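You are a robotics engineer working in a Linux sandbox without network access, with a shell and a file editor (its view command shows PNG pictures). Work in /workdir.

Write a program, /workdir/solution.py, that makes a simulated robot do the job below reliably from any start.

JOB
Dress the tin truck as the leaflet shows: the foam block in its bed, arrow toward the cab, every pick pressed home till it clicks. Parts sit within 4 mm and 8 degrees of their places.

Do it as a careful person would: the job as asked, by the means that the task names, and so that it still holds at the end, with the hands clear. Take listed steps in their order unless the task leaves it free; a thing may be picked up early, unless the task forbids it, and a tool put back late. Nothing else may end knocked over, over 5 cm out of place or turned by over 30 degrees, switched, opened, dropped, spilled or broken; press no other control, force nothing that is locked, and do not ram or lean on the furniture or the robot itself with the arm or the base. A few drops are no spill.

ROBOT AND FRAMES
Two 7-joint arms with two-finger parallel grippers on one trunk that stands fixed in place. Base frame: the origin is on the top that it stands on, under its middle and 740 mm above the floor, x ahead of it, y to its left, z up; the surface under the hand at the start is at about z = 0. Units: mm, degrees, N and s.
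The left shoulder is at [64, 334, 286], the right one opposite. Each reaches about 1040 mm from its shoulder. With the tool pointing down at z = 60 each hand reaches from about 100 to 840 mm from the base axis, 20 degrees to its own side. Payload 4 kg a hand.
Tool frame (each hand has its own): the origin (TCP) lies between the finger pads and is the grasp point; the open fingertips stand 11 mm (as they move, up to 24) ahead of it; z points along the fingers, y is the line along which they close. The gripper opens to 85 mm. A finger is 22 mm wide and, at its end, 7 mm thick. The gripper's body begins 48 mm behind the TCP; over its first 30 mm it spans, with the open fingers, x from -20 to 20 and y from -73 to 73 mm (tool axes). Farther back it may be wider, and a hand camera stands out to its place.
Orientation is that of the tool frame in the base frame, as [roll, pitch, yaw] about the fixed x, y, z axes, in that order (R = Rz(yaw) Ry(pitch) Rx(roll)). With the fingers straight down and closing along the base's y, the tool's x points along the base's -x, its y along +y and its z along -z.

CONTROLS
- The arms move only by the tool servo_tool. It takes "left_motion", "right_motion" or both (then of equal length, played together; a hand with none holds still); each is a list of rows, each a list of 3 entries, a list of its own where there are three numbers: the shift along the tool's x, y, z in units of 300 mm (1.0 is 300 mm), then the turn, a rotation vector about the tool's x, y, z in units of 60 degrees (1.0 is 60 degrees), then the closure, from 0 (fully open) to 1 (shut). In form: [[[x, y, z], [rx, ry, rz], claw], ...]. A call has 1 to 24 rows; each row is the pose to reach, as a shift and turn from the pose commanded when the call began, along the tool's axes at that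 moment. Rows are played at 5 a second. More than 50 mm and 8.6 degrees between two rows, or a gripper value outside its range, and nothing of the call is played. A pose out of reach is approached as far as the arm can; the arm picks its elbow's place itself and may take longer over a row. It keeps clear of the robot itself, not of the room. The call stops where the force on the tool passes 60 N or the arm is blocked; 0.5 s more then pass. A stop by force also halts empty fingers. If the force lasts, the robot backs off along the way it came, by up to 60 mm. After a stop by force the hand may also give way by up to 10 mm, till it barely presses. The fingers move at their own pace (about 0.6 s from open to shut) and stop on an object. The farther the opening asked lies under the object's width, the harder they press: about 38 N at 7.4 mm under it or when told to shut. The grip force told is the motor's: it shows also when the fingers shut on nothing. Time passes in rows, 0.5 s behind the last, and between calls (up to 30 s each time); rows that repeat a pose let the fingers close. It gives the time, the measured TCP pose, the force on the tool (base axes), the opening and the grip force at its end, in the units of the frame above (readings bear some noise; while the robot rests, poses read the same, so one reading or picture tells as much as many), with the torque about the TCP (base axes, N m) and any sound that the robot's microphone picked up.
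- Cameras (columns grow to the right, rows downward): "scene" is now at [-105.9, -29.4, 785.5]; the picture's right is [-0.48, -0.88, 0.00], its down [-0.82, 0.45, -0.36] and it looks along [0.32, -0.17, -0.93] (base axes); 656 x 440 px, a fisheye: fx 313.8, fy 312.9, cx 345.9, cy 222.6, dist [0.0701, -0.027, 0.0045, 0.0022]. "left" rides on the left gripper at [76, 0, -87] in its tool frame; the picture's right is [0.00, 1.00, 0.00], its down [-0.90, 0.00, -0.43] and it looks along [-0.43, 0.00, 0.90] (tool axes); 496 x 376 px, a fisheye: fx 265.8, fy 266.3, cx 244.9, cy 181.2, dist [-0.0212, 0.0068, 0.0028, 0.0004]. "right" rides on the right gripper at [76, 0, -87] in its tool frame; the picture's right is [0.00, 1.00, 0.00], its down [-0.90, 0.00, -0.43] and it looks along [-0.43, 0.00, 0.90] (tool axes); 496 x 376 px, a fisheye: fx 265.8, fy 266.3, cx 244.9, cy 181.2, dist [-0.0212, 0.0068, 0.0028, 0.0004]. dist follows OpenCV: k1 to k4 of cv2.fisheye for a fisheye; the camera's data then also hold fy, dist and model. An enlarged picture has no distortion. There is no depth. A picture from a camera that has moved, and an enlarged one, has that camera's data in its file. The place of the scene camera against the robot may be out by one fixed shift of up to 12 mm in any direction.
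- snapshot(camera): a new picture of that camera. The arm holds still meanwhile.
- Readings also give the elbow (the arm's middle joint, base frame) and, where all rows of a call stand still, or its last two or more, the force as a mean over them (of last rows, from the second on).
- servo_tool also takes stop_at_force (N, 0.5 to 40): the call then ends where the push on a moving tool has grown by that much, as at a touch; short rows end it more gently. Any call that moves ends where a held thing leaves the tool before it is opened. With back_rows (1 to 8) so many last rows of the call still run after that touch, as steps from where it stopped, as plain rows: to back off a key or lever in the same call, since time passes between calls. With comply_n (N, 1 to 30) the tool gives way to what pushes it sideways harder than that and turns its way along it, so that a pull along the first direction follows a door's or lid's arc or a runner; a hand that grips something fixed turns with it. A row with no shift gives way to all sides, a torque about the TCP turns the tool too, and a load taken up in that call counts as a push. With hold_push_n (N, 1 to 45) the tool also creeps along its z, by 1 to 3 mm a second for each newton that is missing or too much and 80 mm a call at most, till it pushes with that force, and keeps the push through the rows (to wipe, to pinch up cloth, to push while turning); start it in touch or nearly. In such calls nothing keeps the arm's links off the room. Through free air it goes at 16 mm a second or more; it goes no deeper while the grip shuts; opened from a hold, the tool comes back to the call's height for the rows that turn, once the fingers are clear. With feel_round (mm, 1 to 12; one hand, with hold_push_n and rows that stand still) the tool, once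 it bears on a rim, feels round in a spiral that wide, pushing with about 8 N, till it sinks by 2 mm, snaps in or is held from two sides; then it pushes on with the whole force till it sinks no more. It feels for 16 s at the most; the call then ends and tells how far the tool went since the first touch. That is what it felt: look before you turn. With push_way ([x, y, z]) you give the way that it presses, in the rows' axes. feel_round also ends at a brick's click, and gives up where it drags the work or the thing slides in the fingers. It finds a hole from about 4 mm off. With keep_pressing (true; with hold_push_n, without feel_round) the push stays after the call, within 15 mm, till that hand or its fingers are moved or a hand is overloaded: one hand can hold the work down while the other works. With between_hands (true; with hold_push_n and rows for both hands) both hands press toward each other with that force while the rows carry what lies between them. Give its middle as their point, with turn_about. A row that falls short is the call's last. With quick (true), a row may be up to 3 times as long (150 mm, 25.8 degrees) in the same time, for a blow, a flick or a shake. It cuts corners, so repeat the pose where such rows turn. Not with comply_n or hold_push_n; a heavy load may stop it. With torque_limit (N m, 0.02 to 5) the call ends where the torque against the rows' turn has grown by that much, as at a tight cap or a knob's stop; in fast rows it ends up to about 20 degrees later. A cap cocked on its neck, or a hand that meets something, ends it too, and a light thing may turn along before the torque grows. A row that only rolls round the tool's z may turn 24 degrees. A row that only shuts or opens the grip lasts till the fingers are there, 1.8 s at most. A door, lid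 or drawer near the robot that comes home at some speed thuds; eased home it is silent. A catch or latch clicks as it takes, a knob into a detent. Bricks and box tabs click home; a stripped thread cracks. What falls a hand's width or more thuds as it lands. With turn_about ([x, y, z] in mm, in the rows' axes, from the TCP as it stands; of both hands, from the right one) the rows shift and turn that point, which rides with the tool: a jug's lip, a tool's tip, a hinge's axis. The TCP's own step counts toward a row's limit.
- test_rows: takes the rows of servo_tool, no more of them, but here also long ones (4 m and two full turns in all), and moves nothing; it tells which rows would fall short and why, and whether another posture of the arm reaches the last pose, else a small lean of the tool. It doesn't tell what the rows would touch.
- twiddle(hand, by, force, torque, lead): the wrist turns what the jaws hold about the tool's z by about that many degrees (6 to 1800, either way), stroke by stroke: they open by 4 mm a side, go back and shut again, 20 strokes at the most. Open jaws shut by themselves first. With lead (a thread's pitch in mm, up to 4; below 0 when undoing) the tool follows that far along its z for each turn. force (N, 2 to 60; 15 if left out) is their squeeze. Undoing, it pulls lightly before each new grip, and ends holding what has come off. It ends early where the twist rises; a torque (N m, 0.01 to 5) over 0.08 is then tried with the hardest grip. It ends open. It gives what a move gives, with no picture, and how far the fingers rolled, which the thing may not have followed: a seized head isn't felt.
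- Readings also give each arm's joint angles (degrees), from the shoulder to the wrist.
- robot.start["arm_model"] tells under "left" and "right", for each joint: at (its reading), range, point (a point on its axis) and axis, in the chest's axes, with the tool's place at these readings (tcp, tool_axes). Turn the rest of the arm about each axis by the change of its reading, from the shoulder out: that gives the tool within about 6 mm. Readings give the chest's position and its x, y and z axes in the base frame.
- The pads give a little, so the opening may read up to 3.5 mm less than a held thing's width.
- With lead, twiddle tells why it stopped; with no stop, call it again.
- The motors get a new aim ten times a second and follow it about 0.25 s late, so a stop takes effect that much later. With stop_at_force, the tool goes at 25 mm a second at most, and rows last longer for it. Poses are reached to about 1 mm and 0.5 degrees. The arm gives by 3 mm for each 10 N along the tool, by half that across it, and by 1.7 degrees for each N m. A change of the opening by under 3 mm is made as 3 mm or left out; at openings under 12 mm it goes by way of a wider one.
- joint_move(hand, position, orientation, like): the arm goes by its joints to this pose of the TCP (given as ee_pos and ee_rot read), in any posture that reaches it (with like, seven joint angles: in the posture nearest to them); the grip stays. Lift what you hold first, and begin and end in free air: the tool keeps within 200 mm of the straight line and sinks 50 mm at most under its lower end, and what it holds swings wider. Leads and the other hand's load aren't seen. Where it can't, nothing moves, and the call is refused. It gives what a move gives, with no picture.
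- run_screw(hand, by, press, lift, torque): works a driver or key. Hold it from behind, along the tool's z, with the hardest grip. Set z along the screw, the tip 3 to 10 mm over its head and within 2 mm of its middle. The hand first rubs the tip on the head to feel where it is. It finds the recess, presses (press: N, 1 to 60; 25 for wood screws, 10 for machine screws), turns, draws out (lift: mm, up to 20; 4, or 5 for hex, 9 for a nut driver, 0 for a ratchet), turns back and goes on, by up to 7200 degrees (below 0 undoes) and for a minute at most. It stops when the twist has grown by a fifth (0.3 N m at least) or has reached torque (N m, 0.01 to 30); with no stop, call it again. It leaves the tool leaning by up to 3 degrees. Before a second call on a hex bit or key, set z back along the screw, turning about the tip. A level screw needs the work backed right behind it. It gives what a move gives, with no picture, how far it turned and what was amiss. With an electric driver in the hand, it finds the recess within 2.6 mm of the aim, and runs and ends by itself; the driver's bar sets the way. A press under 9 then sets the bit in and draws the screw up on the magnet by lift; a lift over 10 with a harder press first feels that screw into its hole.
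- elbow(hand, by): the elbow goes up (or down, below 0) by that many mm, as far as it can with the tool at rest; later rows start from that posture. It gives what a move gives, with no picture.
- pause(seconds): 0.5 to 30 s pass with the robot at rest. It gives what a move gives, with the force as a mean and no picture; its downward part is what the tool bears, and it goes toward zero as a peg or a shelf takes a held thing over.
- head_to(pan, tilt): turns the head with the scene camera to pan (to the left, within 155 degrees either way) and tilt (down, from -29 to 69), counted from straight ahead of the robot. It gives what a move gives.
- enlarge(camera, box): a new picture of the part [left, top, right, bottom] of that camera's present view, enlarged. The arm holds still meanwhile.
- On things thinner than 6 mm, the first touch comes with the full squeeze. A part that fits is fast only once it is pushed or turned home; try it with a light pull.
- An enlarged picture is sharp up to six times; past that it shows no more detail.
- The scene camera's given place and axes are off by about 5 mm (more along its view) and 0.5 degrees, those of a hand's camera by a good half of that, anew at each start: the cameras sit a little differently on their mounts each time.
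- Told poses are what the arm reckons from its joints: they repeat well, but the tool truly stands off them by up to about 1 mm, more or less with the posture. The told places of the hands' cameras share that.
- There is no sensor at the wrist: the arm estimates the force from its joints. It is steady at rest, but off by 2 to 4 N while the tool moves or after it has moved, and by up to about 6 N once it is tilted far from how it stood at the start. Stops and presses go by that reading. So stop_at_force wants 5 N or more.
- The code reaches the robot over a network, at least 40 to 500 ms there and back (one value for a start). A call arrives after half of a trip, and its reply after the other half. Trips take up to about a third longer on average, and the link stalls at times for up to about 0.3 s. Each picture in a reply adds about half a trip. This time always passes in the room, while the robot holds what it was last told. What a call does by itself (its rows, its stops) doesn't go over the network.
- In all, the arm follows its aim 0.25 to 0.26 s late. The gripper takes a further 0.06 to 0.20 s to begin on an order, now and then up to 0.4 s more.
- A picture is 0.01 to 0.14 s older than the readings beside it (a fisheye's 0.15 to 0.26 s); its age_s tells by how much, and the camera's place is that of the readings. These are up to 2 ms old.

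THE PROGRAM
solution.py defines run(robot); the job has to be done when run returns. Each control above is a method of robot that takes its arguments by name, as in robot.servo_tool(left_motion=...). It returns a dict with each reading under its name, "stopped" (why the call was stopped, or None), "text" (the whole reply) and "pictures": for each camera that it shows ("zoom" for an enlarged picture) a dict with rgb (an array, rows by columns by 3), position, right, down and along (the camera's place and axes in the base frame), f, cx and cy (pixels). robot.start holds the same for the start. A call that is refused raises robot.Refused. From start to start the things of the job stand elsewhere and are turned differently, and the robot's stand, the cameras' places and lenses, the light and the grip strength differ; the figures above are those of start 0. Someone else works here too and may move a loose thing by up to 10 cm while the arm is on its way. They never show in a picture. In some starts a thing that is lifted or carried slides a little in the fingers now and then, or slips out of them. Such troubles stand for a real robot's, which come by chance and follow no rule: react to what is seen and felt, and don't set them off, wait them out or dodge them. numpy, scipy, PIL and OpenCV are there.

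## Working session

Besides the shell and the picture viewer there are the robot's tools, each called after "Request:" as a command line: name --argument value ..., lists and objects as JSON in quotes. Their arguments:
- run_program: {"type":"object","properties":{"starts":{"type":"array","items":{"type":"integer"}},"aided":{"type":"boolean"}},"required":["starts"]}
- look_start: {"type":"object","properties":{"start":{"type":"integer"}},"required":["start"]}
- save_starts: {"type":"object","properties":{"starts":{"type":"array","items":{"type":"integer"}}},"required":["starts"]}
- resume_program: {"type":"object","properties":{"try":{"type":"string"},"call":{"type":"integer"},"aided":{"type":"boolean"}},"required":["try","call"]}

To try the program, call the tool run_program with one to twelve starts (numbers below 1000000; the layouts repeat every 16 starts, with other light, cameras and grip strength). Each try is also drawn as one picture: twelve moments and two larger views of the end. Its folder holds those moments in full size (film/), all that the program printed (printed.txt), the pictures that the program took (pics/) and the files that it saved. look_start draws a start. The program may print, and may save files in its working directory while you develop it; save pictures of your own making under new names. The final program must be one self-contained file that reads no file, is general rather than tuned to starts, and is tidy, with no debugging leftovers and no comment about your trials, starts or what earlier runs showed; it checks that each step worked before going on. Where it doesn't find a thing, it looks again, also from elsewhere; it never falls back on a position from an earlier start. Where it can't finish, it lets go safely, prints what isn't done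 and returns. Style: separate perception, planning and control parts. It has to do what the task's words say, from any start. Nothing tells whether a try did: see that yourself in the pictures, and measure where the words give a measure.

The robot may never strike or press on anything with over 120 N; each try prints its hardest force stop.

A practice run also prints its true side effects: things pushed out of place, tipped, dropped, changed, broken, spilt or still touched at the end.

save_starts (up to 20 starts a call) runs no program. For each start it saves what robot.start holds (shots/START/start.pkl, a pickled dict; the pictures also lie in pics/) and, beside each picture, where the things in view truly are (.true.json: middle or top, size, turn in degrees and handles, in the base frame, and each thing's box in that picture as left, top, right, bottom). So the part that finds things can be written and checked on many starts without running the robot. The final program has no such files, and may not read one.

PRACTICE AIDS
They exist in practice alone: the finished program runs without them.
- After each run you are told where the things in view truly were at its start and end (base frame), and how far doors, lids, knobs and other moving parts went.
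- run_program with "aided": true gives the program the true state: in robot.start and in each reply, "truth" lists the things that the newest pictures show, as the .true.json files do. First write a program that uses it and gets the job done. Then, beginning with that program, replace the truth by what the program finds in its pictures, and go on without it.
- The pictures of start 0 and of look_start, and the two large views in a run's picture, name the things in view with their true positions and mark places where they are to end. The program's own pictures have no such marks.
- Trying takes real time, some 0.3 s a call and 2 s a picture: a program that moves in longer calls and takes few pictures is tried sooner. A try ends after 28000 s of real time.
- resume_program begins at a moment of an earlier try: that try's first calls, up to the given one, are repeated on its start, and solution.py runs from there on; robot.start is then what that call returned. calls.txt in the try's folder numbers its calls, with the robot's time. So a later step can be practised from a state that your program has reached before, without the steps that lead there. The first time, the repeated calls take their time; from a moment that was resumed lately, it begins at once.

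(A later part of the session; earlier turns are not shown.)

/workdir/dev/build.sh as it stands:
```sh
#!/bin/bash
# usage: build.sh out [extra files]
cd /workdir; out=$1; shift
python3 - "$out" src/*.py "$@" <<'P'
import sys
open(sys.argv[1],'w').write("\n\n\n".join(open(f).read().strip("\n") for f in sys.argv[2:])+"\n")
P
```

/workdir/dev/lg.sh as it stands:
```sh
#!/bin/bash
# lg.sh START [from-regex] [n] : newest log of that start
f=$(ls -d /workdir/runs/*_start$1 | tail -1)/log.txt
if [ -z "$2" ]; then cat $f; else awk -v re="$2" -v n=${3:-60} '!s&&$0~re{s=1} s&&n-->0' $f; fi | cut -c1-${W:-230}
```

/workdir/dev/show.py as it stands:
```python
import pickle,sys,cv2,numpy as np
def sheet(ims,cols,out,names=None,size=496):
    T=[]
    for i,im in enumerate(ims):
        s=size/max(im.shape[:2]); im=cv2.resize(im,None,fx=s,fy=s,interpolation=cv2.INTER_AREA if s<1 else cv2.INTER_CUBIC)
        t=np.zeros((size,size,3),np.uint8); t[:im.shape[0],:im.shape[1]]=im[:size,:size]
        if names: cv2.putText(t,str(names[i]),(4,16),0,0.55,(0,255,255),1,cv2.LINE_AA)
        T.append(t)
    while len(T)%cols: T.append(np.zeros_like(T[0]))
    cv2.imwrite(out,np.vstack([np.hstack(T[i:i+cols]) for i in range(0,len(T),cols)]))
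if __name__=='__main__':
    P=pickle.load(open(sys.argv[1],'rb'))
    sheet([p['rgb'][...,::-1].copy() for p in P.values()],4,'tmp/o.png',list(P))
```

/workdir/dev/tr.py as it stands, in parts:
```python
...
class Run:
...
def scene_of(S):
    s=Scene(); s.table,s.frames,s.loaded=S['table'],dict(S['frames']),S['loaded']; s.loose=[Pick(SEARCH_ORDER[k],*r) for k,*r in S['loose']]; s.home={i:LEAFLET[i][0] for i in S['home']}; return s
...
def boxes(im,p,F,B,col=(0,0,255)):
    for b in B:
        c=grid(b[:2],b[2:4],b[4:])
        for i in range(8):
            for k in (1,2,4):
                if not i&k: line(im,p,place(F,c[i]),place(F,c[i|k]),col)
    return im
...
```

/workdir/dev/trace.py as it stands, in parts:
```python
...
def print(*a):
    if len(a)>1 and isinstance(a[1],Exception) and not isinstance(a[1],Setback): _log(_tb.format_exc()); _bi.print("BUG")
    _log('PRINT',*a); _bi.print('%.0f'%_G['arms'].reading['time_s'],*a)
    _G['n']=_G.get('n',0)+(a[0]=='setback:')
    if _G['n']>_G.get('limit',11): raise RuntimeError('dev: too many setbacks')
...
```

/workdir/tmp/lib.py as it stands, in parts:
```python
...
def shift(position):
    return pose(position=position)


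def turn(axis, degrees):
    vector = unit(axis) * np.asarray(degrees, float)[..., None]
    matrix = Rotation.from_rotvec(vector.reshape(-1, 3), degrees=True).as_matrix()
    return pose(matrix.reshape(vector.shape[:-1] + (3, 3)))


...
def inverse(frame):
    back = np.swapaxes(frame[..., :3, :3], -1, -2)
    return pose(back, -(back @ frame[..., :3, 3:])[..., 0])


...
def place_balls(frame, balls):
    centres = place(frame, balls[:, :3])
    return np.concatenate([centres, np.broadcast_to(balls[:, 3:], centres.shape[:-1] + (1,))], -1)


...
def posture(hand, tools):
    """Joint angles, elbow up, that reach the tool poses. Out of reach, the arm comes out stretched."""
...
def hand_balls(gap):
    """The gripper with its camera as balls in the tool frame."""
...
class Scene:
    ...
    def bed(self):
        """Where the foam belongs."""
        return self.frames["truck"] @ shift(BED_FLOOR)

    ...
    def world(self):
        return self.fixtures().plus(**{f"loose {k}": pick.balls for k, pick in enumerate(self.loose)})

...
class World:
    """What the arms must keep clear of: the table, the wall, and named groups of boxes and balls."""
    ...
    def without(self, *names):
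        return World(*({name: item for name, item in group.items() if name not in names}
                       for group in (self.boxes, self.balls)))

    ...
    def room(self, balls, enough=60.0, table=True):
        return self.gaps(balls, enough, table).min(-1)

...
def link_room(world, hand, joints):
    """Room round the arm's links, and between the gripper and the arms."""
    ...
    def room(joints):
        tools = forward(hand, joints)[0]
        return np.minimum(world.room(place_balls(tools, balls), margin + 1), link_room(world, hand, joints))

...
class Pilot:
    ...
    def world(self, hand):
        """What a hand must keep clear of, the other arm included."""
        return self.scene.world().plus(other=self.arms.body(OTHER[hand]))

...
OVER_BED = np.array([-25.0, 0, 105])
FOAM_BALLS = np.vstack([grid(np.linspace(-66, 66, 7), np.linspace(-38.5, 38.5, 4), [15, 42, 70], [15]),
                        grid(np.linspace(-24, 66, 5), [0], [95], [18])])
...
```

```bash
cd /workdir && cat dev/tr.py; cat src/46_scene.py
```

```text
import sys,pickle,glob,json,os,numpy as np,cv2,subprocess
sys.path[:0]=['/workdir/tmp','/workdir/dev']
if not os.environ.get('NOBUILD'): subprocess.run(['/workdir/dev/build.sh','/workdir/tmp/lib.py'])
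from lib import *
import lib
from show import sheet
np.set_printoptions(precision=1,suppress=True,linewidth=200)
class Run:
    def __init__(s,n,run=None):
        s.dir=sorted(glob.glob(f'/workdir/runs/{run or "*"}_start{n}'))[-1]; D=pickle.load(open(s.dir+'/t.pkl','rb')); s.meta,s.states,s.moves=D['pics'],D['states'],D.get('moves')
        s.files=sorted(f for f in glob.glob(s.dir+'/pics/*.png') if not os.path.basename(f).startswith('000'))[-len(s.meta):] if not os.path.exists(s.dir+'/x') else None
        s.files=sorted((f for f in glob.glob(s.dir+'/pics/*.png') if not os.path.basename(f).startswith('000')),key=lambda f:int(os.path.basename(f).split('_')[0]))
    def pic(s,i,final=True):
        m=s.meta[i]; p=Picture.__new__(Picture); p.rgb=cv2.imread(s.files[i])[...,::-1].copy()
        last=[q for q in s.meta if q['hand']==m['hand']][-1] if final else m
        p.camera=Camera(m['hand'],last['mount'],last['grey']); p.robot_balls=m['balls'].astype(float); p.told,p.focal,p.middle,p.lens=m['told'],m['focal'],m['middle'],m['lens']; p.size=np.array(p.rgb.shape[1::-1]); p.truth=m['truth']; p.tools=m['tools']; return p
    def state(s,call=None,pic=None,at=None):
        c=[S for S in s.states if (call is None or S['call']<=call) and (pic is None or S['pic']<=pic) and (at is None or S['at']==at)]; return c[-1]
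def scene_of(S):
    s=Scene(); s.table,s.frames,s.loaded=S['table'],dict(S['frames']),S['loaded']; s.loose=[Pick(SEARCH_ORDER[k],*r) for k,*r in S['loose']]; s.home={i:LEAFLET[i][0] for i in S['home']}; return s
COL=dict(grey=(90,90,90),tin=(230,230,230),cream=(150,230,255),wood=(40,70,120),orange=(0,140,255),yellow=(0,255,255),red=(0,0,255),pink=(200,150,255),purple=(180,0,180),stem=(0,130,0),foam=(200,255,0))
def paint(p): return (sum(p.map(c)[...,None]*np.array(v) for c,v in COL.items())*(1-p.map('black'))[...,None]).astype('u1')
def bgr(p): return p.rgb[...,::-1].copy()
def dots(im,p,pts,col=(0,255,255),r=1.3):
    for u in p.project(np.reshape(pts,(-1,3))):
        if np.abs(u).max()<3000: cv2.circle(im,tuple((u*16).round().astype(int).tolist()),int(r*16),col,-1,cv2.LINE_AA,4)
    return im
def outline(im,p,kind,frame,W=None,col=(255,255,0)):
    pts=kind.outline.contour(frame,p.eye)[0]; v=in_view(kind,frame,p,W or World()); dots(im,p,pts[v],col); dots(im,p,pts[~v],(255,0,255),1); return im
def line(im,p,a,b,col=(0,0,255)):
    u=p.project(np.linspace(a,b,12))
    if np.abs(u).max()<5000: cv2.polylines(im,[(u*16).round().astype(np.int32)],False,col,1,cv2.LINE_AA,4)
def boxes(im,p,F,B,col=(0,0,255)):
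    for b in B:
        c=grid(b[:2],b[2:4],b[4:])
        for i in range(8):
            for k in (1,2,4):
                if not i&k: line(im,p,place(F,c[i]),place(F,c[i|k]),col)
    return im
def truth(p,name): return [t for t in p.truth if name in t['name']]
def held_of(S,p):
    h,k,g=S['held']; g=Grip(**g); return h,SEARCH_ORDER[k],g,p.tools[h]@inverse(g.tool)
def remeasure(R,i):
    """refit the in-hand measurement whose two pictures end at index i"""
    S=[S for S in R.states if S['at']=='measure' and S['pic']==i-1][-1]; P=[R.pic(i-1),R.pic(i)]; h,kind,g,F=held_of(S,P[0]); sc=scene_of(S)
    handle=P[0].tools[h]@shift((fingertip(g.width)-g.bite)*Z)
    return P,kind,F,handle,sc
def remeasure(R,i):
    """the in-hand measurement whose two pictures end at index i"""
    S=[S for S in R.states if S['at']=='measure' and S['pic']==i-1][-1]; P=[R.pic(i-1),R.pic(i)]; h,kind,g,F=held_of(S,P[0]); sc=scene_of(S); T=P[0].tools[h]
    handle=frame_along(F[:3,2],place(T,g.middle),np.cross(T[:3,1],F[:3,2]))
    return P,kind,F,handle,sc,g
def terr(p,pic):
    tt=[t for t in pic.truth if p.kind.name in t['name']]
    L={CREAM:77,PINK:82}.get(p.kind,p.kind.top+p.kind.foot); mid=place(p.frame,(L/2-p.kind.foot)*Z)
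    t=min(tt,key=lambda t:np.linalg.norm(t['centre']-mid)); return mid-t['centre'],t
# =============================================================================
# Perception: what is known about the table
# =============================================================================

BOXES = {"truck": TRUCK_BOXES, "easel": EASEL_BOXES, "foam": FOAM_BOXES,
         **{name: boxes for name, (boxes, _) in RACKS.items()}}
UNSURVEYED = np.array([(-300, 800, -1100, 400, 0, 270.0)])


@dataclass(eq=False)
class Scene:
    """The frames of the large things, the loose picks, and the picks that are home."""
    table: np.ndarray = None
    frames: dict = field(default_factory=dict)
    loose: list = field(default_factory=list)
    home: dict = field(default_factory=dict)    # hole: kind
    loaded: bool = False                        # whether the foam is in the bed

    def read_survey(self, pictures):
        """Find the large things; gives the names of those that are still missing."""
        self.table = find_table(pictures)
        found = {"truck": find_truck(pictures, self.table), "foam": find_foam(pictures), "easel": find_easel(pictures),
                 **{name: find_rack(pictures, boxes[0]) for name, (boxes, _) in RACKS.items()}}
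        self.frames.update({name: frame for name, frame in found.items() if frame is not None})
        return [name for name in BOXES if name not in self.frames]

    def bed(self):
        """Where the foam belongs."""
        return self.frames["truck"] @ shift(BED_FLOOR)

    def move_foam(self, foam):
        """Note a new place of the foam. The truck under it rolls along, but leaves its track only if it must."""
        if self.loaded:
            along, across, _ = place(inverse(self.bed()), foam[:3, 3])
            self.frames["truck"] = self.frames["truck"] @ shift(along * X)
            if abs(across) > BED_PLAY + 2 or apart(self.bed(), foam)[1] > 5:
                self.frames["truck"] = upright(*place(foam, -BED_FLOOR)[:2], yaw_of(foam))
        self.frames["foam"] = foam

    def pushed(self, name, step):
        """The scene as it would be with a rack or the loaded truck pushed by a step."""
        names = (name, "foam") if name == "truck" else (name,)
        return replace(self, frames={**self.frames, **{name: shift(step) @ self.frames[name] for name in names}})

    def rolled(self, distance):
        return self.pushed("truck", distance * self.frames["truck"][:3, 0])

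    def lacking(self, pick):
        """The scene as it would be without a loose pick."""
        return replace(self, loose=[other for other in self.loose if other is not pick])

    def hole(self, index):
        return self.frames["foam"] @ shift(HOLES[index])

    def free_holes(self):
        return [index for index in range(len(HOLES)) if index not in self.home]

    def missing(self):
        """The kinds of the picks that are neither home nor known to lie about."""
        kinds = [LEAFLET[index][0] for index in self.free_holes()]
        for pick in self.loose:
            if pick.kind in kinds:
                kinds.remove(pick.kind)
        return kinds

    def fixtures(self):
        """Everything but the arms and the loose picks."""
        boxes = {name: (frame, BOXES[name]) for name, frame in self.frames.items()}
        balls = {"mast": HEAD_MAST, **{hand + " column": column_balls(hand) for hand in HANDS},
                 **{f"home {index}": place_balls(self.hole(index), kind.balls) for index, kind in self.home.items()}}
        return World(boxes if self.table is not None else {"unsurveyed": (np.eye(4), UNSURVEYED)}, balls)

    def world(self):
        return self.fixtures().plus(**{f"loose {k}": pick.balls for k, pick in enumerate(self.loose)})

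    def seats(self):
        """The frames of all holes in which a loose pick may stand."""
        racks = [self.frames[name] @ shift(hole) for name, (_, holes) in RACKS.items() if name in self.frames
                 for hole in holes]
        return racks + [self.hole(index) @ shift(5 * Z) for index in self.free_holes() if self.loaded]

    def screens(self):
        """The fixtures, with a margin round the thin picks that are home: what shows there is no loose pick."""
        return self.fixtures().plus(**{f"home {index}": place_balls(self.hole(index), kind.balls + (0, 0, 0, 10))
                                       for index, kind in self.home.items() if kind.flat})

    def plausible(self, point):
        """Whether a part of a loose pick can be there."""
        return (over_table(self.table, *point[:2], -45)
                and self.screens().without(*RACKS).room(np.array([[*point, 0]]), table=False) > -3)

    def find(self, kinds, pictures, drift):
        return find_picks(kinds, pictures, self.screens(), self.seats(), self.plausible, drift, self.loose)
```

```bash
cd /workdir && cat > tmp/a.py <<'E'
from tr import *
R=Run(57); S=R.states[-2]; sc=scene_of(S); print(S['at'],S['joints'])
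g=shift(112*Z)@turn(X,180)
for roll in (0,180):
    g=shift(112*Z)@turn(Z,roll)@turn(X,180)
    goal=sc.bed()@shift(OVER_BED)@g; W=sc.world().without('foam'); j=posture('right',goal); print(j)
    balls=np.vstack([hand_balls(24),place_balls(inverse(g),FOAM_BALLS)])
    for n in list(W.boxes): print(n,World({n:W.boxes[n]}).room(place_balls(goal,balls)),link_room(World({n:W.boxes[n]}),'right',j))
    for n in list(W.balls): print(n,World({}, {n:W.balls[n]}).room(place_balls(goal,balls)))
for p in sc.loose: print(p.kind.name,p.middle,p.head,p.score)
print(sc.frames['truck'][:3,3],sc.bed()[:3,3])
E
export OMP_NUM_THREADS=1; PYTHONPATH=$PYTHONPATH:dev python tmp/a.py | awk '$2!="60.0"'; sed -n 1,212p src/76_planting.py
```

```text
clear_away {'right': array([-23.2,  34.6,   1.5,  81.7,  -1. ,  63.8,   6.1]), 'left': array([  7.1,  10.1,  -1. ,  75. ,   0.3,  89.9, 145.1])}
[  8.6   0.5  -0.  114.8   0.   64.7  81.7]
truck 25.0 60.0
long rack 60.0 60.0
square rack 60.0 60.0
right column 60.0
left column 60.0
loose 0 60.0
loose 1 60.0
loose 2 60.0
loose 3 60.0
loose 4 60.0
loose 5 60.0
loose 6 60.0
loose 7 60.0
loose 8 60.0
loose 9 -10.568756
loose 10 60.0
loose 11 60.0
[  8.6   0.5  -0.  114.8  -0.   64.7 -98.3]
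truck 25.0 60.0
long rack 60.0 60.0
square rack 60.0 60.0
right column 60.0
left column 60.0
loose 0 60.0
loose 1 60.0
loose 2 60.0
loose 3 60.0
loose 4 60.0
loose 5 60.0
loose 6 60.0
loose 7 60.0
loose 8 60.0
loose 9 -10.568756
loose 10 60.0
loose 11 60.0
red leaf [ 475.6 -746.3    2.2] [ 438.9 -742.     0.6] 0.7933570510099713
purple blossom [ 243.5 -588.2   21.6] [ 244.7 -575.8   21.4] 0.7759226510261397
pink pumpkin [ 290.2 -693.6   24.9] [ 301.3 -684.5   26.6] 0.7695798539273052
yellow blossom [ 530.1 -397.3   17.9] [ 533.9 -409.2   17.8] 0.7538361070657159
red leaf [587.1  22.5   5.3] [573.8  57.    3.7] 0.7420439903013902
orange blossom [585.  -80.2  27. ] [597.3 -82.5  27. ] 0.7193107669958149
purple blossom [437.5 198.7  19.8] [442.1 187.9  15.4] 0.7165713793487476
orange blossom [580.1 124.2  20.5] [586.  135.1  19.6] 0.6688053656960669
cream pumpkin [ 592.7 -167.1   35.9] [ 602.  -177.8   32.9] 0.5940017921447011
green leaf [ 365.3 -372.2   91.3] [ 365.9 -388.6   35.7] 0.4910609191078358
sign [ 312.  -503.7   69.3] [ 312.3 -504.1  115.3] 0.5760428395284992
green leaf [280.2 250.   27.5] [328.9 222.6  42.8] 0.0
[ 344.  -130.7    0. ] [ 344.7 -261.7   46. ]
# =============================================================================
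# The job: planting the picks
# =============================================================================

FEELING_OFFSETS = [(0, 0), (2.5, 0), (-2.5, 0), (0, 2.5), (0, -2.5)]
AWKWARD = 8.0       # a taking that costs more is worth making room for
ARM_GIVE = 0.3      # mm for each newton along the tool


class Planter:
    """Fetches picks and presses them into the foam."""

    def __init__(self, arms, scene, pilot, lookout, shifter):
        self.arms, self.scene, self.pilot, self.lookout, self.shifter = arms, scene, pilot, lookout, shifter
        self.handler = Handler(arms, scene, pilot, lookout)
        self.tried = []    # for the present hole: the spots of the picks that were gone for
        self.grasped = []  # and the tool poses at which they were grasped

    def begin(self):
        self.tried, self.grasped, self.pilot.used = [], [], []

    def choose_pick(self, kind):
        if not any(pick.kind is kind for pick in self.scene.loose):
            self.lookout.search([kind])
        picks = [pick for pick in self.scene.loose if pick.kind is kind]
        if not picks:
            raise Setback(f"no {kind.name} is to be found")
        pick = min(picks, key=lambda pick: sum(np.linalg.norm(pick.middle - spot) < 40 for spot in self.tried)
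                   - pick.score)
        self.tried.append(pick.middle)
        return pick

    def best_taking(self, scene, pick, index):
        """The best way to take a pick for its hole in some scene; None if there is none."""
        world = scene.lacking(pick).world()
        options = takings(world, pick)
        for option in options:
            tool = pick.frame @ option.grip.tool
            option.cost += 5 * sum(np.dot(apart(tool, earlier), (1, 0.6)) < 15 for earlier in self.grasped)
        relay = Relay(world, pick.kind, scene.hole(index), self.arms.postures())
        return relay.best(sorted(options, key=lambda option: option.cost))[0]

    def make_room(self, pick, index, taking):
        """Move something out of the way if that makes a pick much easier to take; tells whether it did."""
        def cost_in(scene):
            option = self.best_taking(scene, pick, index)
            return np.inf if option is None else option.cost

        plans = [(cost_in(self.scene.rolled(distance)) + 0.03 * abs(distance), self.shifter.roll, distance)
                 for distance in ROLL_DISTANCES if self.shifter.may_roll(distance)]
        plans += [(cost_in(self.scene.pushed("long rack", step)) + 1, self.shifter.shove, step)
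                  for step in self.shifter.shoves(pick)]
        plans += [(cost_in(self.scene.lacking(other)) + 2, self.lay_aside, other) for other in self.scene.loose
                  if other is not pick and ball_room(other.balls, pick.balls) < 60]
        for cost, action, subject in sorted(plans, key=lambda plan: plan[0])[:3]:
            if cost < (np.inf if taking is None else taking.cost - 3):
                with contextlib.suppress(NoWay):
                    action(subject)
                    return True
        return False

    def lay_aside(self, pick):
        pick, pictures = self.lookout.examine(pick)
        options = takings(self.scene.lacking(pick).world(), pick)
        if not options:
            raise NoWay(f"no way to take the {pick.kind.name}")
        self.handler.take(pick, options[0], pictures)
        self.handler.put_down()

    def fetch(self, pick, pictures, index):
        """Take up a pick in a grip that leads to its hole."""
        taking = self.best_taking(self.scene, pick, index)
        for _ in range(2):
            if taking is not None and taking.cost < AWKWARD or not self.make_room(pick, index, taking):
                break
            pick, pictures = self.lookout.examine(pick)
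            taking = self.best_taking(self.scene, pick, index)
        if taking is None:
            raise NoWay(f"no way to bring the {pick.kind.name} to its hole")
        self.grasped.append(pick.frame @ taking.grip.tool)
        self.handler.take(pick, taking, pictures)

    def regrip(self, index):
        """Pass the pick on until a hand holds it in a grip that suits the hole."""
        handler = self.handler
        for _ in range(4):
            relay = Relay(self.scene.world(), handler.kind, self.scene.hole(index), self.arms.postures())
            taking, following = relay.best([Taking(handler.hand, handler.grip, None, 0.0)])
            if taking is None:
                break
            if not following:
                return
            handler.hand_over(following[0])
        handler.put_down()
        raise Setback("the grip does not lead to the hole")

    def insertion(self, index):
        hand, kind, grip = self.handler.hand, self.handler.kind, self.handler.grip
        way = best_insertion(self.scene.world(), hand, kind, grip, self.scene.hole(index), self.arms.joints(hand))
        if way is None:
            raise NoWay("the grip does not suit the hole")
        return way

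    def show(self, index):
        """Hold the pick near its hole as it will go in, and measure both."""
        arms, scene, handler = self.arms, self.scene, self.handler
        hand, other, kind, grip = handler.hand, OTHER[handler.hand], handler.kind, handler.grip
        frame = self.insertion(index).frame
        goal, _ = self.pilot.choose(hand, *showing_poses(scene.world(), scene.table, kind, grip, frame), margin=12)
        if goal is None:
            raise NoWay("no room over the hole")
        self.pilot.go(hand, goal, [frame @ grip.tool])
        handler.check_hold()
        handler.watch(self.pilot.sweep(hand, between(goal, frame @ grip.tool, (0, 0.5, 1))))
        if not (self.lookout.follow_foam(hand) or self.lookout.follow_foam(other)):
            self.lookout.look_at_foam([other])
            raise Setback("the hole was not in sight")
        handler.measure()

    def insert(self, index):
        """Feel the stem into its hole; gives the insertion."""
        arms, way = self.arms, self.insertion(index)
        hand, kind, grip = self.handler.hand, self.handler.kind, self.handler.grip

        def tool(depth, aside=(0, 0)):
            return way.frame @ shift((*aside, kind.foot - depth)) @ grip.tool

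        self.pilot.go(hand, tool(-50), [tool(kind.foot)])
        arms.slide(hand, tool(-12), row_mm=12, stop_at_force=12)
        clear = -5
        for aside in FEELING_OFFSETS:
            arms.slide(hand, tool(clear, aside), row_mm=4, stop_at_force=8)
            self.handler.check_hold()
            if not arms.slide(hand, tool(9, aside), row_mm=0.8, stop_at_force=5):
                arms.slide(hand, tool(min(kind.foot - way.short, kind.foot - 7), aside), row_mm=2, stop_at_force=8)
                self.handler.check_hold()
                return replace(way, frame=way.frame @ shift((*aside, 0)))
            clear = min(clear, tool(0)[2, 3] - arms.tool(hand)[2, 3] - 5)
            arms.slide(hand, tool(clear - 1, aside), row_mm=6)
        arms.slide(hand, tool(-50), row_mm=15)
        raise Setback(f"the {kind.name} missed its hole")

    def push_home(self, hand, home):
        """Push down to the tool pose `home`, harder and harder; tells whether the pick clicked or is all the way in."""
        arms, rest = self.arms, self.arms.force(hand)[2]
        arms.slide(hand, shift(-2.5 * Z) @ home, row_mm=2, stop_at_force=22)
        for _ in range(9):
            if arms.has_heard("snap") or arms.force(hand)[2] - rest > 31:
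                break
            arms.slide(hand, shift(-1.5 * Z) @ arms.tool(hand))
        push, short = arms.force(hand)[2] - rest, arms.tool(hand)[2, 3] - home[2, 3]
        arms.slide(hand, shift(ARM_GIVE * max(push - 2, 0) * Z) @ arms.tool(hand))
        return arms.has_heard("snap") or push > 31 and abs(short) < 1.5

    def press_flat(self, index, way):
        """Push a leaf or the sign home in the grip, and use the hold to set the foam in the middle of the bed."""
        arms, handler, hand = self.arms, self.handler, self.handler.hand
        if not self.push_home(hand, way.frame @ handler.grip.tool):
            handler.check_hold()
            arms.slide(hand, shift(75 * Z) @ arms.tool(hand), row_mm=3, stop_at_force=12)
            raise Setback(f"the {handler.kind.name} did not click")
        bed = self.scene.bed()
        astray = (place(inverse(bed), handler.held().frame[:3, 3]) - HOLES[index])[1]
        if 1.2 < abs(astray) < BED_PLAY + 2:
            arms.slide(hand, shift(-astray * bed[:3, 1]) @ arms.tool(hand), row_mm=1, stop_at_force=6)
            self.scene.frames["foam"] = shift(-astray * bed[:3, 1]) @ self.scene.frames["foam"]
        handler.let_go()

    def press_round(self, pick, index):
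        """Press with the fingertips on the head of a round pick that stands in its hole."""
        tools, costs, gap = pressing_poses(pick.kind, self.scene.hole(index))
        world = self.scene.lacking(pick).world()
        choices = {hand: best_pose(world, hand, self.arms.joints(hand), tools, costs, hand_balls(gap), 3)
                   for hand in HANDS}
        hand = min(HANDS, key=lambda hand: choices[hand][1])
        home, short = choices[hand][0], pick.frame[2, 3] - self.scene.hole(index)[2, 3]
        if home is None:
            raise NoWay(f"no room to press the {pick.kind.name}")
        self.pilot.go(hand, shift(50 * Z) @ home, [home])
        self.arms.set_gap(hand, gap)
        self.arms.slide(hand, shift((max(short, 8) + 4) * Z) @ home, row_mm=12, stop_at_force=12)
        clicked = self.push_home(hand, home)
        self.arms.slide(hand, shift(50 * Z) @ home)
        if not clicked:
            raise Setback(f"the {pick.kind.name} did not click")
        self.scene.loose.remove(pick)

    def stands_in(self, pick, index):
        local = inverse(self.scene.hole(index)) @ pick.frame
        return np.hypot(*local[:2, 3]) < 6 and local[2, 3] < 19 and local[2, 2] > 0.95

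    def plant(self, index):
        """One go at a hole, from whatever state the last one left."""
        kind, handler = LEAFLET[index][0], self.handler
        if handler.kind not in (None, kind):
            handler.put_down()
        self.arms.sounds.clear()
        if handler.kind is None:
            standing = [pick for pick in self.scene.loose if pick.kind is kind and self.stands_in(pick, index)]
            pick, pictures = self.lookout.examine(standing[0] if standing else self.choose_pick(kind))
            if self.stands_in(pick, index) and not kind.flat:
                return self.press_round(pick, index)
            self.fetch(pick, pictures, index)
        self.regrip(index)
        self.show(index)
        self.arms.sounds.clear()
        way = self.insert(index)
        if kind.flat:
            return self.press_flat(index, way)
        handler.let_go()
        self.scene.loose.append(Pick(kind, shift(max(way.short, 5) * Z) @ way.frame))
        self.press_round(self.scene.loose[-1], index)
```

```bash
cd /workdir && W=2000 dev/lg.sh 57 '= find' 1 | tr '>' '\n' | cut -c1-130; cat src/70_looking.py
```

```text
  73.0 #43 p23   = find (<red leaf [ 476. -746.    2.] ax[-99  12  -4] s0.79 sp4.0 err[-0.4 -0.3 -3.8] dt0(t92) dyaw0
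,<purple blossom [ 243. -588.   22.] ax[10 99 -2] s0.78 sp3.2 err[-0.5  0.8 -1.4] dt1(t90)
,<pink pumpkin [ 290. -694.   25.] ax[77 63 12] s0.77 sp3.1 err[-0.8 -0.3 -1.5] dt-1(t84)
,<yellow blossom [ 530. -397.   18.] ax[ 30 -95  -1] s0.75 sp5.0 err[ 0.1  0.7 -5.1] dt0(t90)
,<red leaf [587.  22.   5.] ax[-36  93  -4] s0.74 sp4.1 err[ 2.1 -4.5 -0.7] dt0(t92) dyaw-0
,<orange blossom [585. -80.  27.] ax[ 98 -19   0] s0.72 sp3.8 err[ 0.  -4.2  4. ] dt-0(t90)
,<purple blossom [437. 199.  20.] ax[ 37 -86 -35] s0.72 sp20.0 err[ 2.5 -4.3 -3.2] dt20(t90)
,<orange blossom [580. 124.  20.] ax[47 88 -7] s0.67 sp5.7 err[ 2.1 -4.8 -2.5] dt4(t90)
,<cream pumpkin [ 593. -167.   36.] ax[ 65 -74 -20] s0.59 sp5.1 err[-1.1 -3.8  8.9] dt6(t96)
,<green leaf [ 365. -373.   91.] ax[-2 29 96] s0.49 sp3.5 err[-1.3  0.2  1.6] dt1(t16) dyaw-14
,<green leaf [ 365. -372.   91.] ax[  1 -28 -96] s0.49 sp4.2 err[-0.7  0.8  2.3] dt148(t16) dyaw64
,<sign [ 312. -504.   69.] ax[  0  -1 100] s0.47 sp2.2 err[-1.  -0.  -0.1] dt1(t0) dyaw1
) cpu38
# =============================================================================
# The job: looking
# =============================================================================

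ROUGH, FINE = 2.5, 0.7    # how far a camera may be off before and after its calibration


class Lookout:
    """Takes the pictures that keep the scene up to date."""

    def __init__(self, arms, scene, pilot):
        self.arms, self.scene, self.pilot = arms, scene, pilot

    def overview(self, spot, hands=HANDS, leans=(0, 10, 20, 30)):
        """A whole and an enlarged picture from high above a spot."""
        eyes = eyes_round(spot, leans, [SURVEY_HEIGHT])
        hand = self.pilot.face(spot, eyes, 0.2 * angle_between(eyes - spot, Z), hands)
        return [self.arms.picture(hand), self.arms.picture(hand, SURVEY_BOX)]

    def survey(self):
        """Find the large things, looking again from elsewhere while some are missing; gives the pictures."""
        pictures = []
        for offset in (0 * Z, np.array([-70.0, 90, 0])):
            for hand, x, y in SURVEY:
                with contextlib.suppress(Setback):
                    pictures += self.overview(np.array([x, y, 0]) + offset, [hand])
            for camera in self.arms.cameras.values():
                own = [picture for picture in pictures if picture.camera is camera and picture.lens is None]
                camera.grey = table_grey(own) if own else camera.grey
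            missing = self.scene.read_survey(pictures)
            if not missing:
                break
        if "truck" in missing or "foam" in missing:
            raise Setback("not found: " + ", ".join(missing))
        return pictures

    def foam_picture(self, hand, margin=22.0):
        return self.arms.close_up(hand, place(self.scene.frames["foam"], HOLES), margin)

    def look_at_foam(self, hands=HANDS):
        """Locate the foam by its rings from above; gives the picture and the rings."""
        scene, earlier = self.scene, []
        for _ in range(4):
            foam = scene.frames["foam"]
            spot = place(foam, 95 * Z)
            eyes = eyes_round(spot, (0, 12, 24), (240, 320))
            costs = (0.15 * angle_between(eyes - spot, Z) + 6 * sameness(spot, eyes, earlier, 20)
                     + 8 * hidden_share(scene.world(), eyes, place(foam, HOLES[scene.free_holes()] + Z)))
            picture = self.foam_picture(self.pilot.face(spot, eyes, costs, hands), 35)
            guesses = upright(np.array([0, -16, 16]), 0, 0) if scene.loaded else turn(Z, [0, 180])
            found = locate_foam(picture, foam @ guesses, scene.free_holes())
            if found:
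                scene.move_foam(found[0])
                return picture, found[1]
            earlier.append(picture.eye)
            self.find_foam_anew(hands)
        raise Setback("the foam's holes are not in sight")

    def find_foam_anew(self, hands):
        """Look from high above for a foam block, or a loaded truck, that is not where it was."""
        scene = self.scene
        if scene.loaded:
            self.find_truck_anew()
            scene.frames["foam"] = scene.bed()
            return
        foam = scene.frames["foam"]
        rough = find_foam(self.overview(foam[:3, 3] * (1, 1, 0), hands), foam[2, 3])
        if rough is not None:
            scene.frames["foam"] = rough

    def find_truck_anew(self):
        spots = place(self.scene.frames["truck"], np.outer([-150, 0, 150], X))
        truck = find_truck(sum((self.overview(spot) for spot in spots), []), self.scene.table)
        if truck is not None:
            self.scene.frames["truck"] = truck

    def calibrate(self, hand):
        """Calibrate a hand's camera on the foam."""
        sightings = [self.look_at_foam([hand])]
        turns = [self.arms.tool(hand)]
        while len(sightings) < 4 and len(turns) < 7:
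            foam = self.scene.frames["foam"]
            spot = place(foam, 95 * Z)
            eyes = eyes_round(spot, (15, 30, 42), (220, 300))
            turned = np.min([apart(looking_poses(spot, eyes), tool)[1] for tool in turns], 0)
            costs = (12 * hidden_share(self.scene.world(), eyes, place(foam, HOLES + Z))
                     + 6 * sameness(spot, eyes, [picture.eye for picture, _ in sightings], 50))
            self.pilot.face(spot, eyes, costs[:, None] + 0.1 * np.maximum(0, 75 - turned), [hand])
            turns.append(self.arms.tool(hand))
            picture = self.foam_picture(hand)
            rings = find_rings(picture, foam, 10)
            if len(rings) >= 6 and fit_foam(picture, rings, foam)[1] < 0.3:
                sightings.append((picture, rings))
        foam, miss = calibrate(sightings, self.scene.frames["foam"])
        if miss > 1.5:
            self.arms.cameras[hand].mount = np.eye(4)
            raise Setback("the views of the foam disagree")
        self.scene.move_foam(foam)

    def look_at_bed(self, hand):
        """Measure the truck's frame by the rim of its bed."""
        for _ in range(3):
            truck, pictures = self.scene.frames["truck"], []
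            spot = place(truck, BED_FLOOR * (1, 1, 0) + BED_RIM["height"] * Z)
            for side in (-1, 1):
                eyes = eyes_round(spot, (0, 10, 20), (230,))
                wanted = place(truck, (-15, 70 * side, 220)) + spot - truck[:3, 3]
                self.pilot.face(spot, eyes, 0.05 * np.linalg.norm(eyes - wanted, axis=1), [hand])
                pictures.append(self.arms.close_up(hand, spot + 80 * directions_round([90], 90), 45))
            truck, match = fit_truck(pictures, truck)
            if match > 0.06:
                self.scene.frames["truck"] = truck
                return
            self.find_truck_anew()
        raise Setback("the truck's bed is not in sight")

    def look_at_rack(self, name):
        rack = self.scene.frames[name]
        pictures = sum((self.overview(spot) for spot in place(rack, np.outer([-110, 110], X))), [])
        found = find_rack(pictures, BOXES[name][0])
        if found is not None and apart(found, rack)[0] < 40:
            self.scene.frames[name] = found

    def hideouts(self):
        """Spots at which picks escape the view from above, each with the way from which to look and its lean."""
        frames, spots = self.scene.frames, []
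        for name, height, places in (("square rack", 90, [(0, 0, 0, 1), (0, 0, 1, -1)]),
                                     ("truck", 20, [(-217, 0, -1, 0), (217, 0, 1, 0)]),
                                     ("long rack", 80, [(-110, 0, -1, 1), (110, 0, 1, 1)]),
                                     ("truck", 20, [(x, 90 * side, 0, side) for side in (-1, 1) for x in (-110, 110)])):
            spots += [(place(frames[name], (x, y, height)), frames[name][:3, :3] @ unit((dx, dy, 0)))
                      for x, y, dx, dy in places if name in frames]
        return spots

    def look_aslant(self, spot, side):
        eyes = eyes_round(spot, (35, 45, 55), (330, 420), 15)
        wanted = spot + 330 * unit(side + Z)
        costs = 0.08 * angle_between(eyes - spot, wanted - spot) + 8 * hidden_share(self.scene.fixtures(), eyes, spot[None])
        return self.arms.close_up(self.pilot.face(spot, eyes, costs), spot, 150)

    def search(self, kinds, pictures=(), near=None):
        """Look for picks until the kinds are all found: near a spot, from above, and then from the sides."""
        pictures, doubtful = list(pictures), []
        above = [np.array([x, y, 0.0]) for _, x, y in SURVEY] if not pictures else []
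        if near is not None:
            above = [near * (1, 1, 0), *sorted(above, key=lambda spot: np.linalg.norm(spot - near))]
        looks = [(None, None)] * bool(pictures) + [(spot, None) for spot in above] + self.hideouts()
        for spot, side in looks:
            wanted, showing = [kind for kind in self.scene.missing() if kind in kinds], pictures
            if not wanted:
                return
            if spot is not None:
                try:
                    fresh = self.overview(spot) if side is None else [self.look_aslant(spot, side)]
                except NoWay:
                    continue
                showing, pictures = fresh + clearest(pictures, spot, self.scene.fixtures(), 3), pictures + fresh
            found = self.scene.find(wanted, showing, ROUGH)
            self.scene.loose += [pick for pick in found if pick.score > SURE]
            doubtful += [pick for pick in found if pick.score <= SURE]
        for pick in distinct(doubtful, self.scene.loose):
            if pick.kind in self.scene.missing():
                self.scene.loose.append(pick)

    def examine(self, pick):
        """Measure a loose pick from several sides; gives it anew, with the pictures."""
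        kind, pictures, hands, best = pick.kind, [], HANDS, pick
        for count in range(1, 6):
            eyes = eyes_round(best.middle, (0, 20, 35, 50, 62), (230, 350))
            costs = pick_view_costs(self.scene.lacking(pick).world(), best, eyes, [picture.eye for picture in pictures])
            hands = [self.pilot.face(best.middle, eyes, costs, hands)]
            pictures.append(self.arms.close_up(hands[0], place(best.frame, [kind.tip, kind.top * Z]), 50))
            if count == 1:
                continue
            fits = [resting_pick(kind, best.frame, pictures, self.scene.fixtures(), FINE)]
            if fits[0].score < CLEAR:
                fits += self.scene.lacking(pick).find([kind], pictures, FINE)
            fit = settled(max(fits, key=lambda fit: fit.score), pictures, self.scene.fixtures(), FINE)
            best = fit if fit.score > LIKELY else best
            if fit.score > (CLEAR if count < 3 else SURE) and fit.spread < 2.5 or fit.score < UNSEEN:
                break
        self.scene.loose.remove(pick)
        if fit.score < LIKELY + 0.04:
            raise Lost(f"the {kind.name} is not where it was seen", pick.middle)
        fit.frame = shift(np.clip((fit.balls[:, 3] - fit.balls[:, 2]).max(), 0, 3) * Z) @ fit.frame
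        self.scene.loose.append(fit)
        return fit, pictures

    def pick_picture(self, hand, pick, margin=28.0):
        return self.arms.close_up(hand, place(pick.frame, [pick.kind.tip, pick.kind.top * Z]), margin)

    def follow_foam(self, hand):
        """Correct the foam's frame by the rings that a hand's camera sees from where it is."""
        foam, picture = self.scene.frames["foam"], self.foam_picture(hand, 15)
        for reach in (5, 13):
            rings = find_rings(picture, foam, reach, self.scene.free_holes())
            if rings:
                foam, miss = fit_foam(picture, rings, foam, (4, 4, 0.3, 0.1, 0.1, 0.6))
                if miss < 0.5:
                    self.scene.move_foam(foam)
                    return True
        return False
```

```bash
cd /workdir && cat src/44_picks.py
```

```text
# =============================================================================
# Perception: the picks
# =============================================================================

CLEAR, SURE, LIKELY, UNSEEN = 0.6, 0.48, 0.36, 0.3    # scores of a pick, and of its parts that no picture shows
EDGE_ON = 0.25                                        # the sine of the angle under which a flat head shows no face
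SEATED_SLACK = (3, 3, 3, 2, 2, 30)                    # of a pick that stands in a hole, in mm and degrees


@dataclass(eq=False)
class Pick:
    kind: Kind
    frame: np.ndarray
    score: float = 0.0
    spread: float = 9.0    # how far its head or tip may be off

    @property
    def head(self):
        return place(self.frame, self.kind.head * Z)

    @property
    def tip(self):
        return place(self.frame, self.kind.tip)

    @property
    def middle(self):
        return place(self.frame, (self.kind.top - self.kind.foot) / 2 * Z)

    @property
    def balls(self):
        return place_balls(self.frame, self.kind.balls)

    def overlaps(self, other):
        return min(np.linalg.norm(self.head - other.head) - 25, apart(self.frame, other.frame)[0] - 10) < 0


def in_view(kind, frame, picture, screens):
    """Which of a pick's outline samples neither the screens, the robot nor its own head hide."""
    offsets = kind.outline.contour(frame, picture.eye)[0] - picture.eye
    rays, distance = unit(offsets), np.linalg.norm(offsets, axis=-1)
    free = screens.plus(robot=picture.robot_balls).depth(picture.eye, rays) > distance - 3
    head = place_balls(frame, kind.balls[kind.balls[:, 3] > 10])
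    if len(head):
        free &= (ball_depth(head, picture.eye, rays) > distance) | (kind.outline.part == "head")
    if kind is SIGN:
        free &= (World({"board": (frame, SIGN_BOARD)}).depth(picture.eye, rays) > distance) | (kind.outline.part == "head")
    if kind.flat:
        free &= (np.abs(rays @ frame[:3, 1]) > EDGE_ON) | (kind.outline.part == "stem")
    return free


def pick_score(kind, views, inset=1.5):
    """How well a pick shows in (picture, frames, samples in view) triples: 1 at best."""
    stem = kind.outline.part == "stem"
    total, count = 0.2 * UNSEEN, 0.2
    for picture, frames, free in views:
        inside, outside = edge_values(kind.outline, frames, picture, np.where(stem, inset, 2.5 if kind is SIGN else 5))
        value = inside - np.where(stem | (kind is SIGN), 1, 0.6) * outside
        seen = np.isfinite(value) & free
        total, count = total + np.where(seen, value, 0), count + seen
    return (total / count) @ np.where(stem, kind.stem_share / stem.sum(), (1 - kind.stem_share) / (~stem).sum())


def edge_offsets(outline, frame, picture, reach):
    """For each sample: its place, its outward direction, how far out the edge is seen, and how clearly."""
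    points, normals = outline.contour(frame, picture.eye)
    steps = np.linspace(-1, 1, 29) * (reach + 1.5 + 1.5 * outline.slack[:, None])
    values = picture.read(outline.colour, points[:, None] + normals[:, None] * steps[..., None])
    seen = np.isfinite(values).all(1)
    values, rows = np.nan_to_num(values), np.arange(len(points))
    total = np.cumsum(values - 0.5, 1)
    run = total - np.minimum(np.minimum.accumulate(total, 1), 0)
    last = run.argmax(1)
    after = np.minimum(last + 1, 28)
    spacing = steps[:, 1] - steps[:, 0]
    share = (values[rows, last] - 0.5) / np.maximum(values[rows, last] - values[rows, after], 1e-3)
    clear = np.clip(run[rows, last] * spacing / 0.8, 0, 1) * (last < 27) * seen
    return points, normals, steps[rows, last] + np.clip(share, 0, 1) * spacing, clear


def fit_pick(kind, guess, pictures, screens, drift, handle=None, slack=(15, 15, 15, 20, 20, 30),
             reaches=(7, 5, 3, 2, 1.5, 1)):
    """Fit a pick to the edges in the pictures.

    `drift` is how far each camera may be off. `slack` is how far the guess may be off, along and about the axes
    of `handle`. The colours may show a flat pick's stem and head somewhat swollen or shrunk.
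    """
    handle = guess @ shift(kind.head * Z) if handle is None else handle
    slacks = [(off, off, off, 0.4, 1.5) for off in np.broadcast_to(drift, len(pictures))]
    prior = 1 / np.concatenate([slack, *slacks]) ** 2
    parts = (kind.outline.part[:, None] == ["stem", "head"]) & kind.flat
    steps, frame = np.zeros(len(prior)), guess
    for reach in reaches:
        rows = []
        for index, picture in enumerate(pictures):
            own, swell = np.split(6 + 5 * index + np.arange(5), [3])
            points, normals, offset, clear = edge_offsets(kind.outline, shift(steps[own]) @ frame, picture, reach)
            slope = np.zeros((len(points), len(steps)))
            slope[:, :3], slope[:, own], slope[:, swell] = normals @ handle[:3, :3], normals, parts
            slope[:, 3:6] = np.radians(np.cross(points - place(handle, steps[:3]), normals) @ handle[:3, :3])
            noise = np.hypot(kind.outline.slack, 0.4 / picture.pixels_per_mm(points[0]))
            rows.append((slope, offset - parts @ steps[swell], clear * in_view(kind, frame, picture, screens), noise))
        slopes, offsets, clear, noise = map(np.concatenate, zip(*rows))
        change = np.zeros(len(steps))
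        for tolerance in (reach, reach / 2, reach / 4, reach / 4):
            weight = clear / noise ** 2 / (1 + (offsets - slopes @ change) ** 2 / (noise ** 2 + tolerance ** 2)) ** 2
            information = (slopes.T * weight) @ slopes + np.diag(prior)
            change = np.linalg.solve(information, slopes.T @ (weight * offsets) - prior * steps)
        steps += change
        frame = handle @ nudge(steps[:6]) @ inverse(handle) @ guess
    views = [(picture, shift(offset) @ frame, in_view(kind, frame, picture, screens))
             for picture, offset in zip(pictures, steps[6:].reshape(-1, 5)[:, :3])]
    ends = place(inverse(handle) @ frame, [kind.tip, kind.head * Z])
    levers = [np.hstack([np.eye(3), np.radians(np.cross(np.eye(3), end)).T]) for end in ends]
    covariance = np.linalg.inv(information)[:6, :6]
    spread = np.sqrt(max(np.linalg.eigvalsh(lever @ covariance @ lever.T)[-1] for lever in levers))
    return Pick(kind, frame, float(pick_score(kind, views)), float(spread))


def best_fit(fitted, kind, guess):
    """The best of the fits from several starts along the stem: a flat pick has few edges that run across it."""
    fits = [fitted(guess @ shift(step * Z)) for step in ((0, -5, 5, -10, 10) if kind.flat else (0,))]
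    return max(fits, key=lambda fit: fit.score - 0.004 * np.linalg.norm(fit.frame[:3, 3] - guess[:3, 3]))


def resting_pick(kind, guess, pictures, screens, drift, **options):
    """Fit a pick; its score suffers if it would float in the air or sink into something."""
    pick = fit_pick(kind, guess, pictures, screens, drift, **options)
    balls = pick.balls
    gaps = screens.gaps(balls)
    sunk = -min(gaps[kind.balls[:, 2] > 0].min(), (balls[:, 2] - balls[:, 3]).min())
    pick.score -= 0.01 * (max(0, sunk - 3 * drift - 3) + max(0, gaps.min() - 3 * drift - 3))
    if kind is SIGN and not any(shows_lettering(pick.frame, picture) for picture in pictures):
        pick.score -= 0.25
    return pick


def settled(pick, pictures, screens, drift):
    """The better fit of a flat pick that is nearly level on the table: it rests on its collar and its head."""
    kind, along = pick.kind, unit(pick.frame[:3, 2] * (1, 1, 0))
    if not kind.flat or pick.middle[2] > 20:
        return pick
    collar = 4.5 if kind is SIGN else 7
    frame = frame_along(along + (kind.girth / 2 - collar) / kind.top * Z, pick.frame[:3, 3] * (1, 1, 0) + collar * Z,
                        np.cross(Z, along))
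    fit = best_fit(lambda start: fit_pick(kind, start, pictures, screens, drift, slack=(10, 0.3, 10, 0.2, 10, 1)), kind, frame)
    return fit if fit.score > pick.score - 0.04 else pick


def shows_lettering(frame, picture):
    """Whether the middle of the sign's nearer face is lighter than its black borders."""
    face = 2.5 * np.sign(place(inverse(frame), picture.eye)[1])
    points = place(frame, grid(np.arange(-24, 25), [face], SIGN.head + np.array([-9, 0, 9]))).reshape(-1, 3, 3)
    low, middle, high = look_up(picture.map("light"), picture.project(points)).mean(0)
    return middle - max(low, high) > 0.12


@functools.lru_cache(maxsize=None)
def attitudes(count, rolls, sweep=180):
    """Turns whose z axes are spread evenly over all directions; x is level at the first roll."""
    height, heading = 1 - (2 * np.arange(count) + 1) / count, np.arange(count) * 137.508
    frames = turn(Z, heading) @ turn(X, np.degrees(np.arccos(height)))
    return (frames[:, None] @ turn(Z, np.arange(rolls) * sweep / rolls)).reshape(-1, 4, 4)


def rough_scores(kind, frames, pictures):
    return pick_score(kind, [(picture, frames, True) for picture in pictures], 2.8)


def frames_through(kind, anchor, height, pictures):
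    """The likeliest frames of a pick whose axis, at `height`, passes through `anchor`."""
    frames = shift(anchor) @ attitudes(*((1500, 3) if kind.flat else (500, 1))) @ shift(-height * Z)
    frames = frames[place(frames, [kind.tip, kind.top * Z])[..., 2].min(1) > -12]
    scores = rough_scores(kind, frames, pictures) + 0.03 * frames[:, 2, 2] * (not kind.flat)
    for _ in range(3):
        best = frames[scores.argmax()]
        scores[angle_between(frames[:, :3, 2], best[:3, 2]) < 12] = -1
        yield best


def peaks(picture, colour, size):
    """Pixels at which a patch of a colour, about `size` pixels in radius, stands out, and by how much."""
    shrink = max(1, int(size / 4))
    small = cv2.resize(picture.map(colour), None, fx=1 / shrink, fy=1 / shrink, interpolation=cv2.INTER_AREA)
    patch, round_it = (cv2.GaussianBlur(small, (0, 0), share * size / shrink) for share in (0.55, 1.3))
    response = 2 * (patch - round_it)
    rows, columns = np.nonzero((response >= cv2.dilate(response, np.ones((7, 7)))) & (response > 0.2))
    return zip((np.column_stack([columns, rows]) + 0.5) * shrink - 0.5, response[rows, columns])


def anchors(colour, radius, rest, pictures, screens, plausible):
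    """Points at which the pictures agree on a patch of a colour, the best first; `rest` is its usual height."""
    heights, found = np.arange(4, 230, 4.0), []
    sizes = {picture: radius * picture.pixels_per_mm(picture.aim(rest)) for picture in pictures}
    for picture in pictures:
        for pixel, response in peaks(picture, colour, sizes[picture]):
            points = picture.on_level(np.tile(pixel, (len(heights), 1)), heights[:, None])
            total, count = np.zeros(len(heights)), np.full(len(heights), 0.3)
            for other in pictures:
                share = other.sees(points, 3) * unit(other.eye - points)[:, 2] ** 2
                if share.any():
                    share *= shows(other, points, screens, 3)
                    total += share * np.nan_to_num(look_up(other.map(colour, 0.3 * sizes[other]), other.project(points)))
                    count += share
            agreement = total / count + 0.1 * np.exp(-((heights - rest) / 15) ** 2)
            best = agreement.argmax()
            if shows(picture, points[best, None], screens, 0)[0] and unit(picture.eye - points[best])[2] > 0.25:
                found.append((agreement[best] * np.sqrt(response) * (1 if picture.lens is None else 0.8), points[best]))
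    points = []
    for _, point in sorted(found, key=lambda item: -item[0]):
        if all(np.linalg.norm(point - other) > 22 for other in points) and plausible(point):
            points.append(point)
    return points


def shows(picture, points, screens, border=5):
    """Whether points lie in a picture and none of the screens stands well in front of them."""
    offsets = points - picture.eye
    return picture.sees(points, border) & (screens.depth(picture.eye, unit(offsets)) > np.linalg.norm(offsets, axis=-1) - 45)


def clearest(pictures, point, screens, count=4):
    """The pictures that show a point best."""
    seeing = [picture for picture in pictures if shows(picture, point[None], screens)[0]]
    return sorted(seeing, key=lambda picture: -picture.pixels_per_mm(point) * unit(picture.eye - point)[2])[:count]


def candidates(kind, count, pictures, screens, seats, plausible, drift, known):
    """Picks of a kind that the pictures may show: standing in one of the seats, or at a patch of colour."""
    found = []
    for seat in seats:
        frames = seat[None]
        if kind.flat:
            frames = (seat @ shift(grid([-6, 0, 6], [-6, 0, 6], [0]))[:, None] @ turn(Z, ROLLS[:12])).reshape(-1, 4, 4)
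        showing = clearest(pictures, place(seat, kind.head * Z), screens)
        scores = rough_scores(kind, frames, showing) if showing else np.zeros(1)
        if scores.max() > 0.2:
            found.append(resting_pick(kind, frames[scores.argmax()], showing, screens, drift, slack=SEATED_SLACK))
    rest = 5 if kind.flat else kind.girth / 2
    searches = [(kind.colour, 13 if kind.flat else 0.45 * kind.girth, rest, kind.head), ("stem", 6, rest + 2, 3)]
    for colour, radius, rest, height in searches[:1 if kind is SIGN else 2]:
        tries = count + 3
        for anchor in anchors(colour, radius, rest, pictures, screens, plausible):
            clear = [pick for pick in distinct(found, known) if pick.score > CLEAR]
            if len(clear) >= count or not tries:
                break
            if all(ball_room(pick.balls, np.array([[*anchor, 0]])) > 8 for pick in clear + known):
                showing, tries = clearest(pictures, anchor, screens), tries - 1
                found += [resting_pick(kind, frame, showing, screens, drift)
                          for frame in (frames_through(kind, anchor, height, showing) if showing else ())]
    return [pick for pick in found if pick.score > LIKELY and plausible(pick.head)]


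def distinct(picks, known=()):
    """The best of the picks, without those that stand for the same thing as a better or a known one."""
    kept = []
    for pick in sorted(picks, key=lambda pick: -pick.score):
        if not any(pick.overlaps(other) for other in [*kept, *known]):
            kept.append(pick)
    return kept


def find_picks(wanted, pictures, screens, seats, plausible, drift, known=()):
    """As many as can be found of the `wanted` kinds, other than the `known` picks."""
    found, chosen = [], []
    for kind in sorted(set(wanted), key=SEARCH_ORDER.index):
        clear = [pick for pick in found if pick.score > CLEAR]
        found += candidates(kind, wanted.count(kind), pictures, screens, seats, plausible, drift, [*known, *clear])
    for pick in sorted(found, key=lambda pick: -pick.score):
        if sum(other.kind is pick.kind for other in chosen) < wanted.count(pick.kind):
            chosen += distinct([pick], [*known, *chosen])
    return chosen
```

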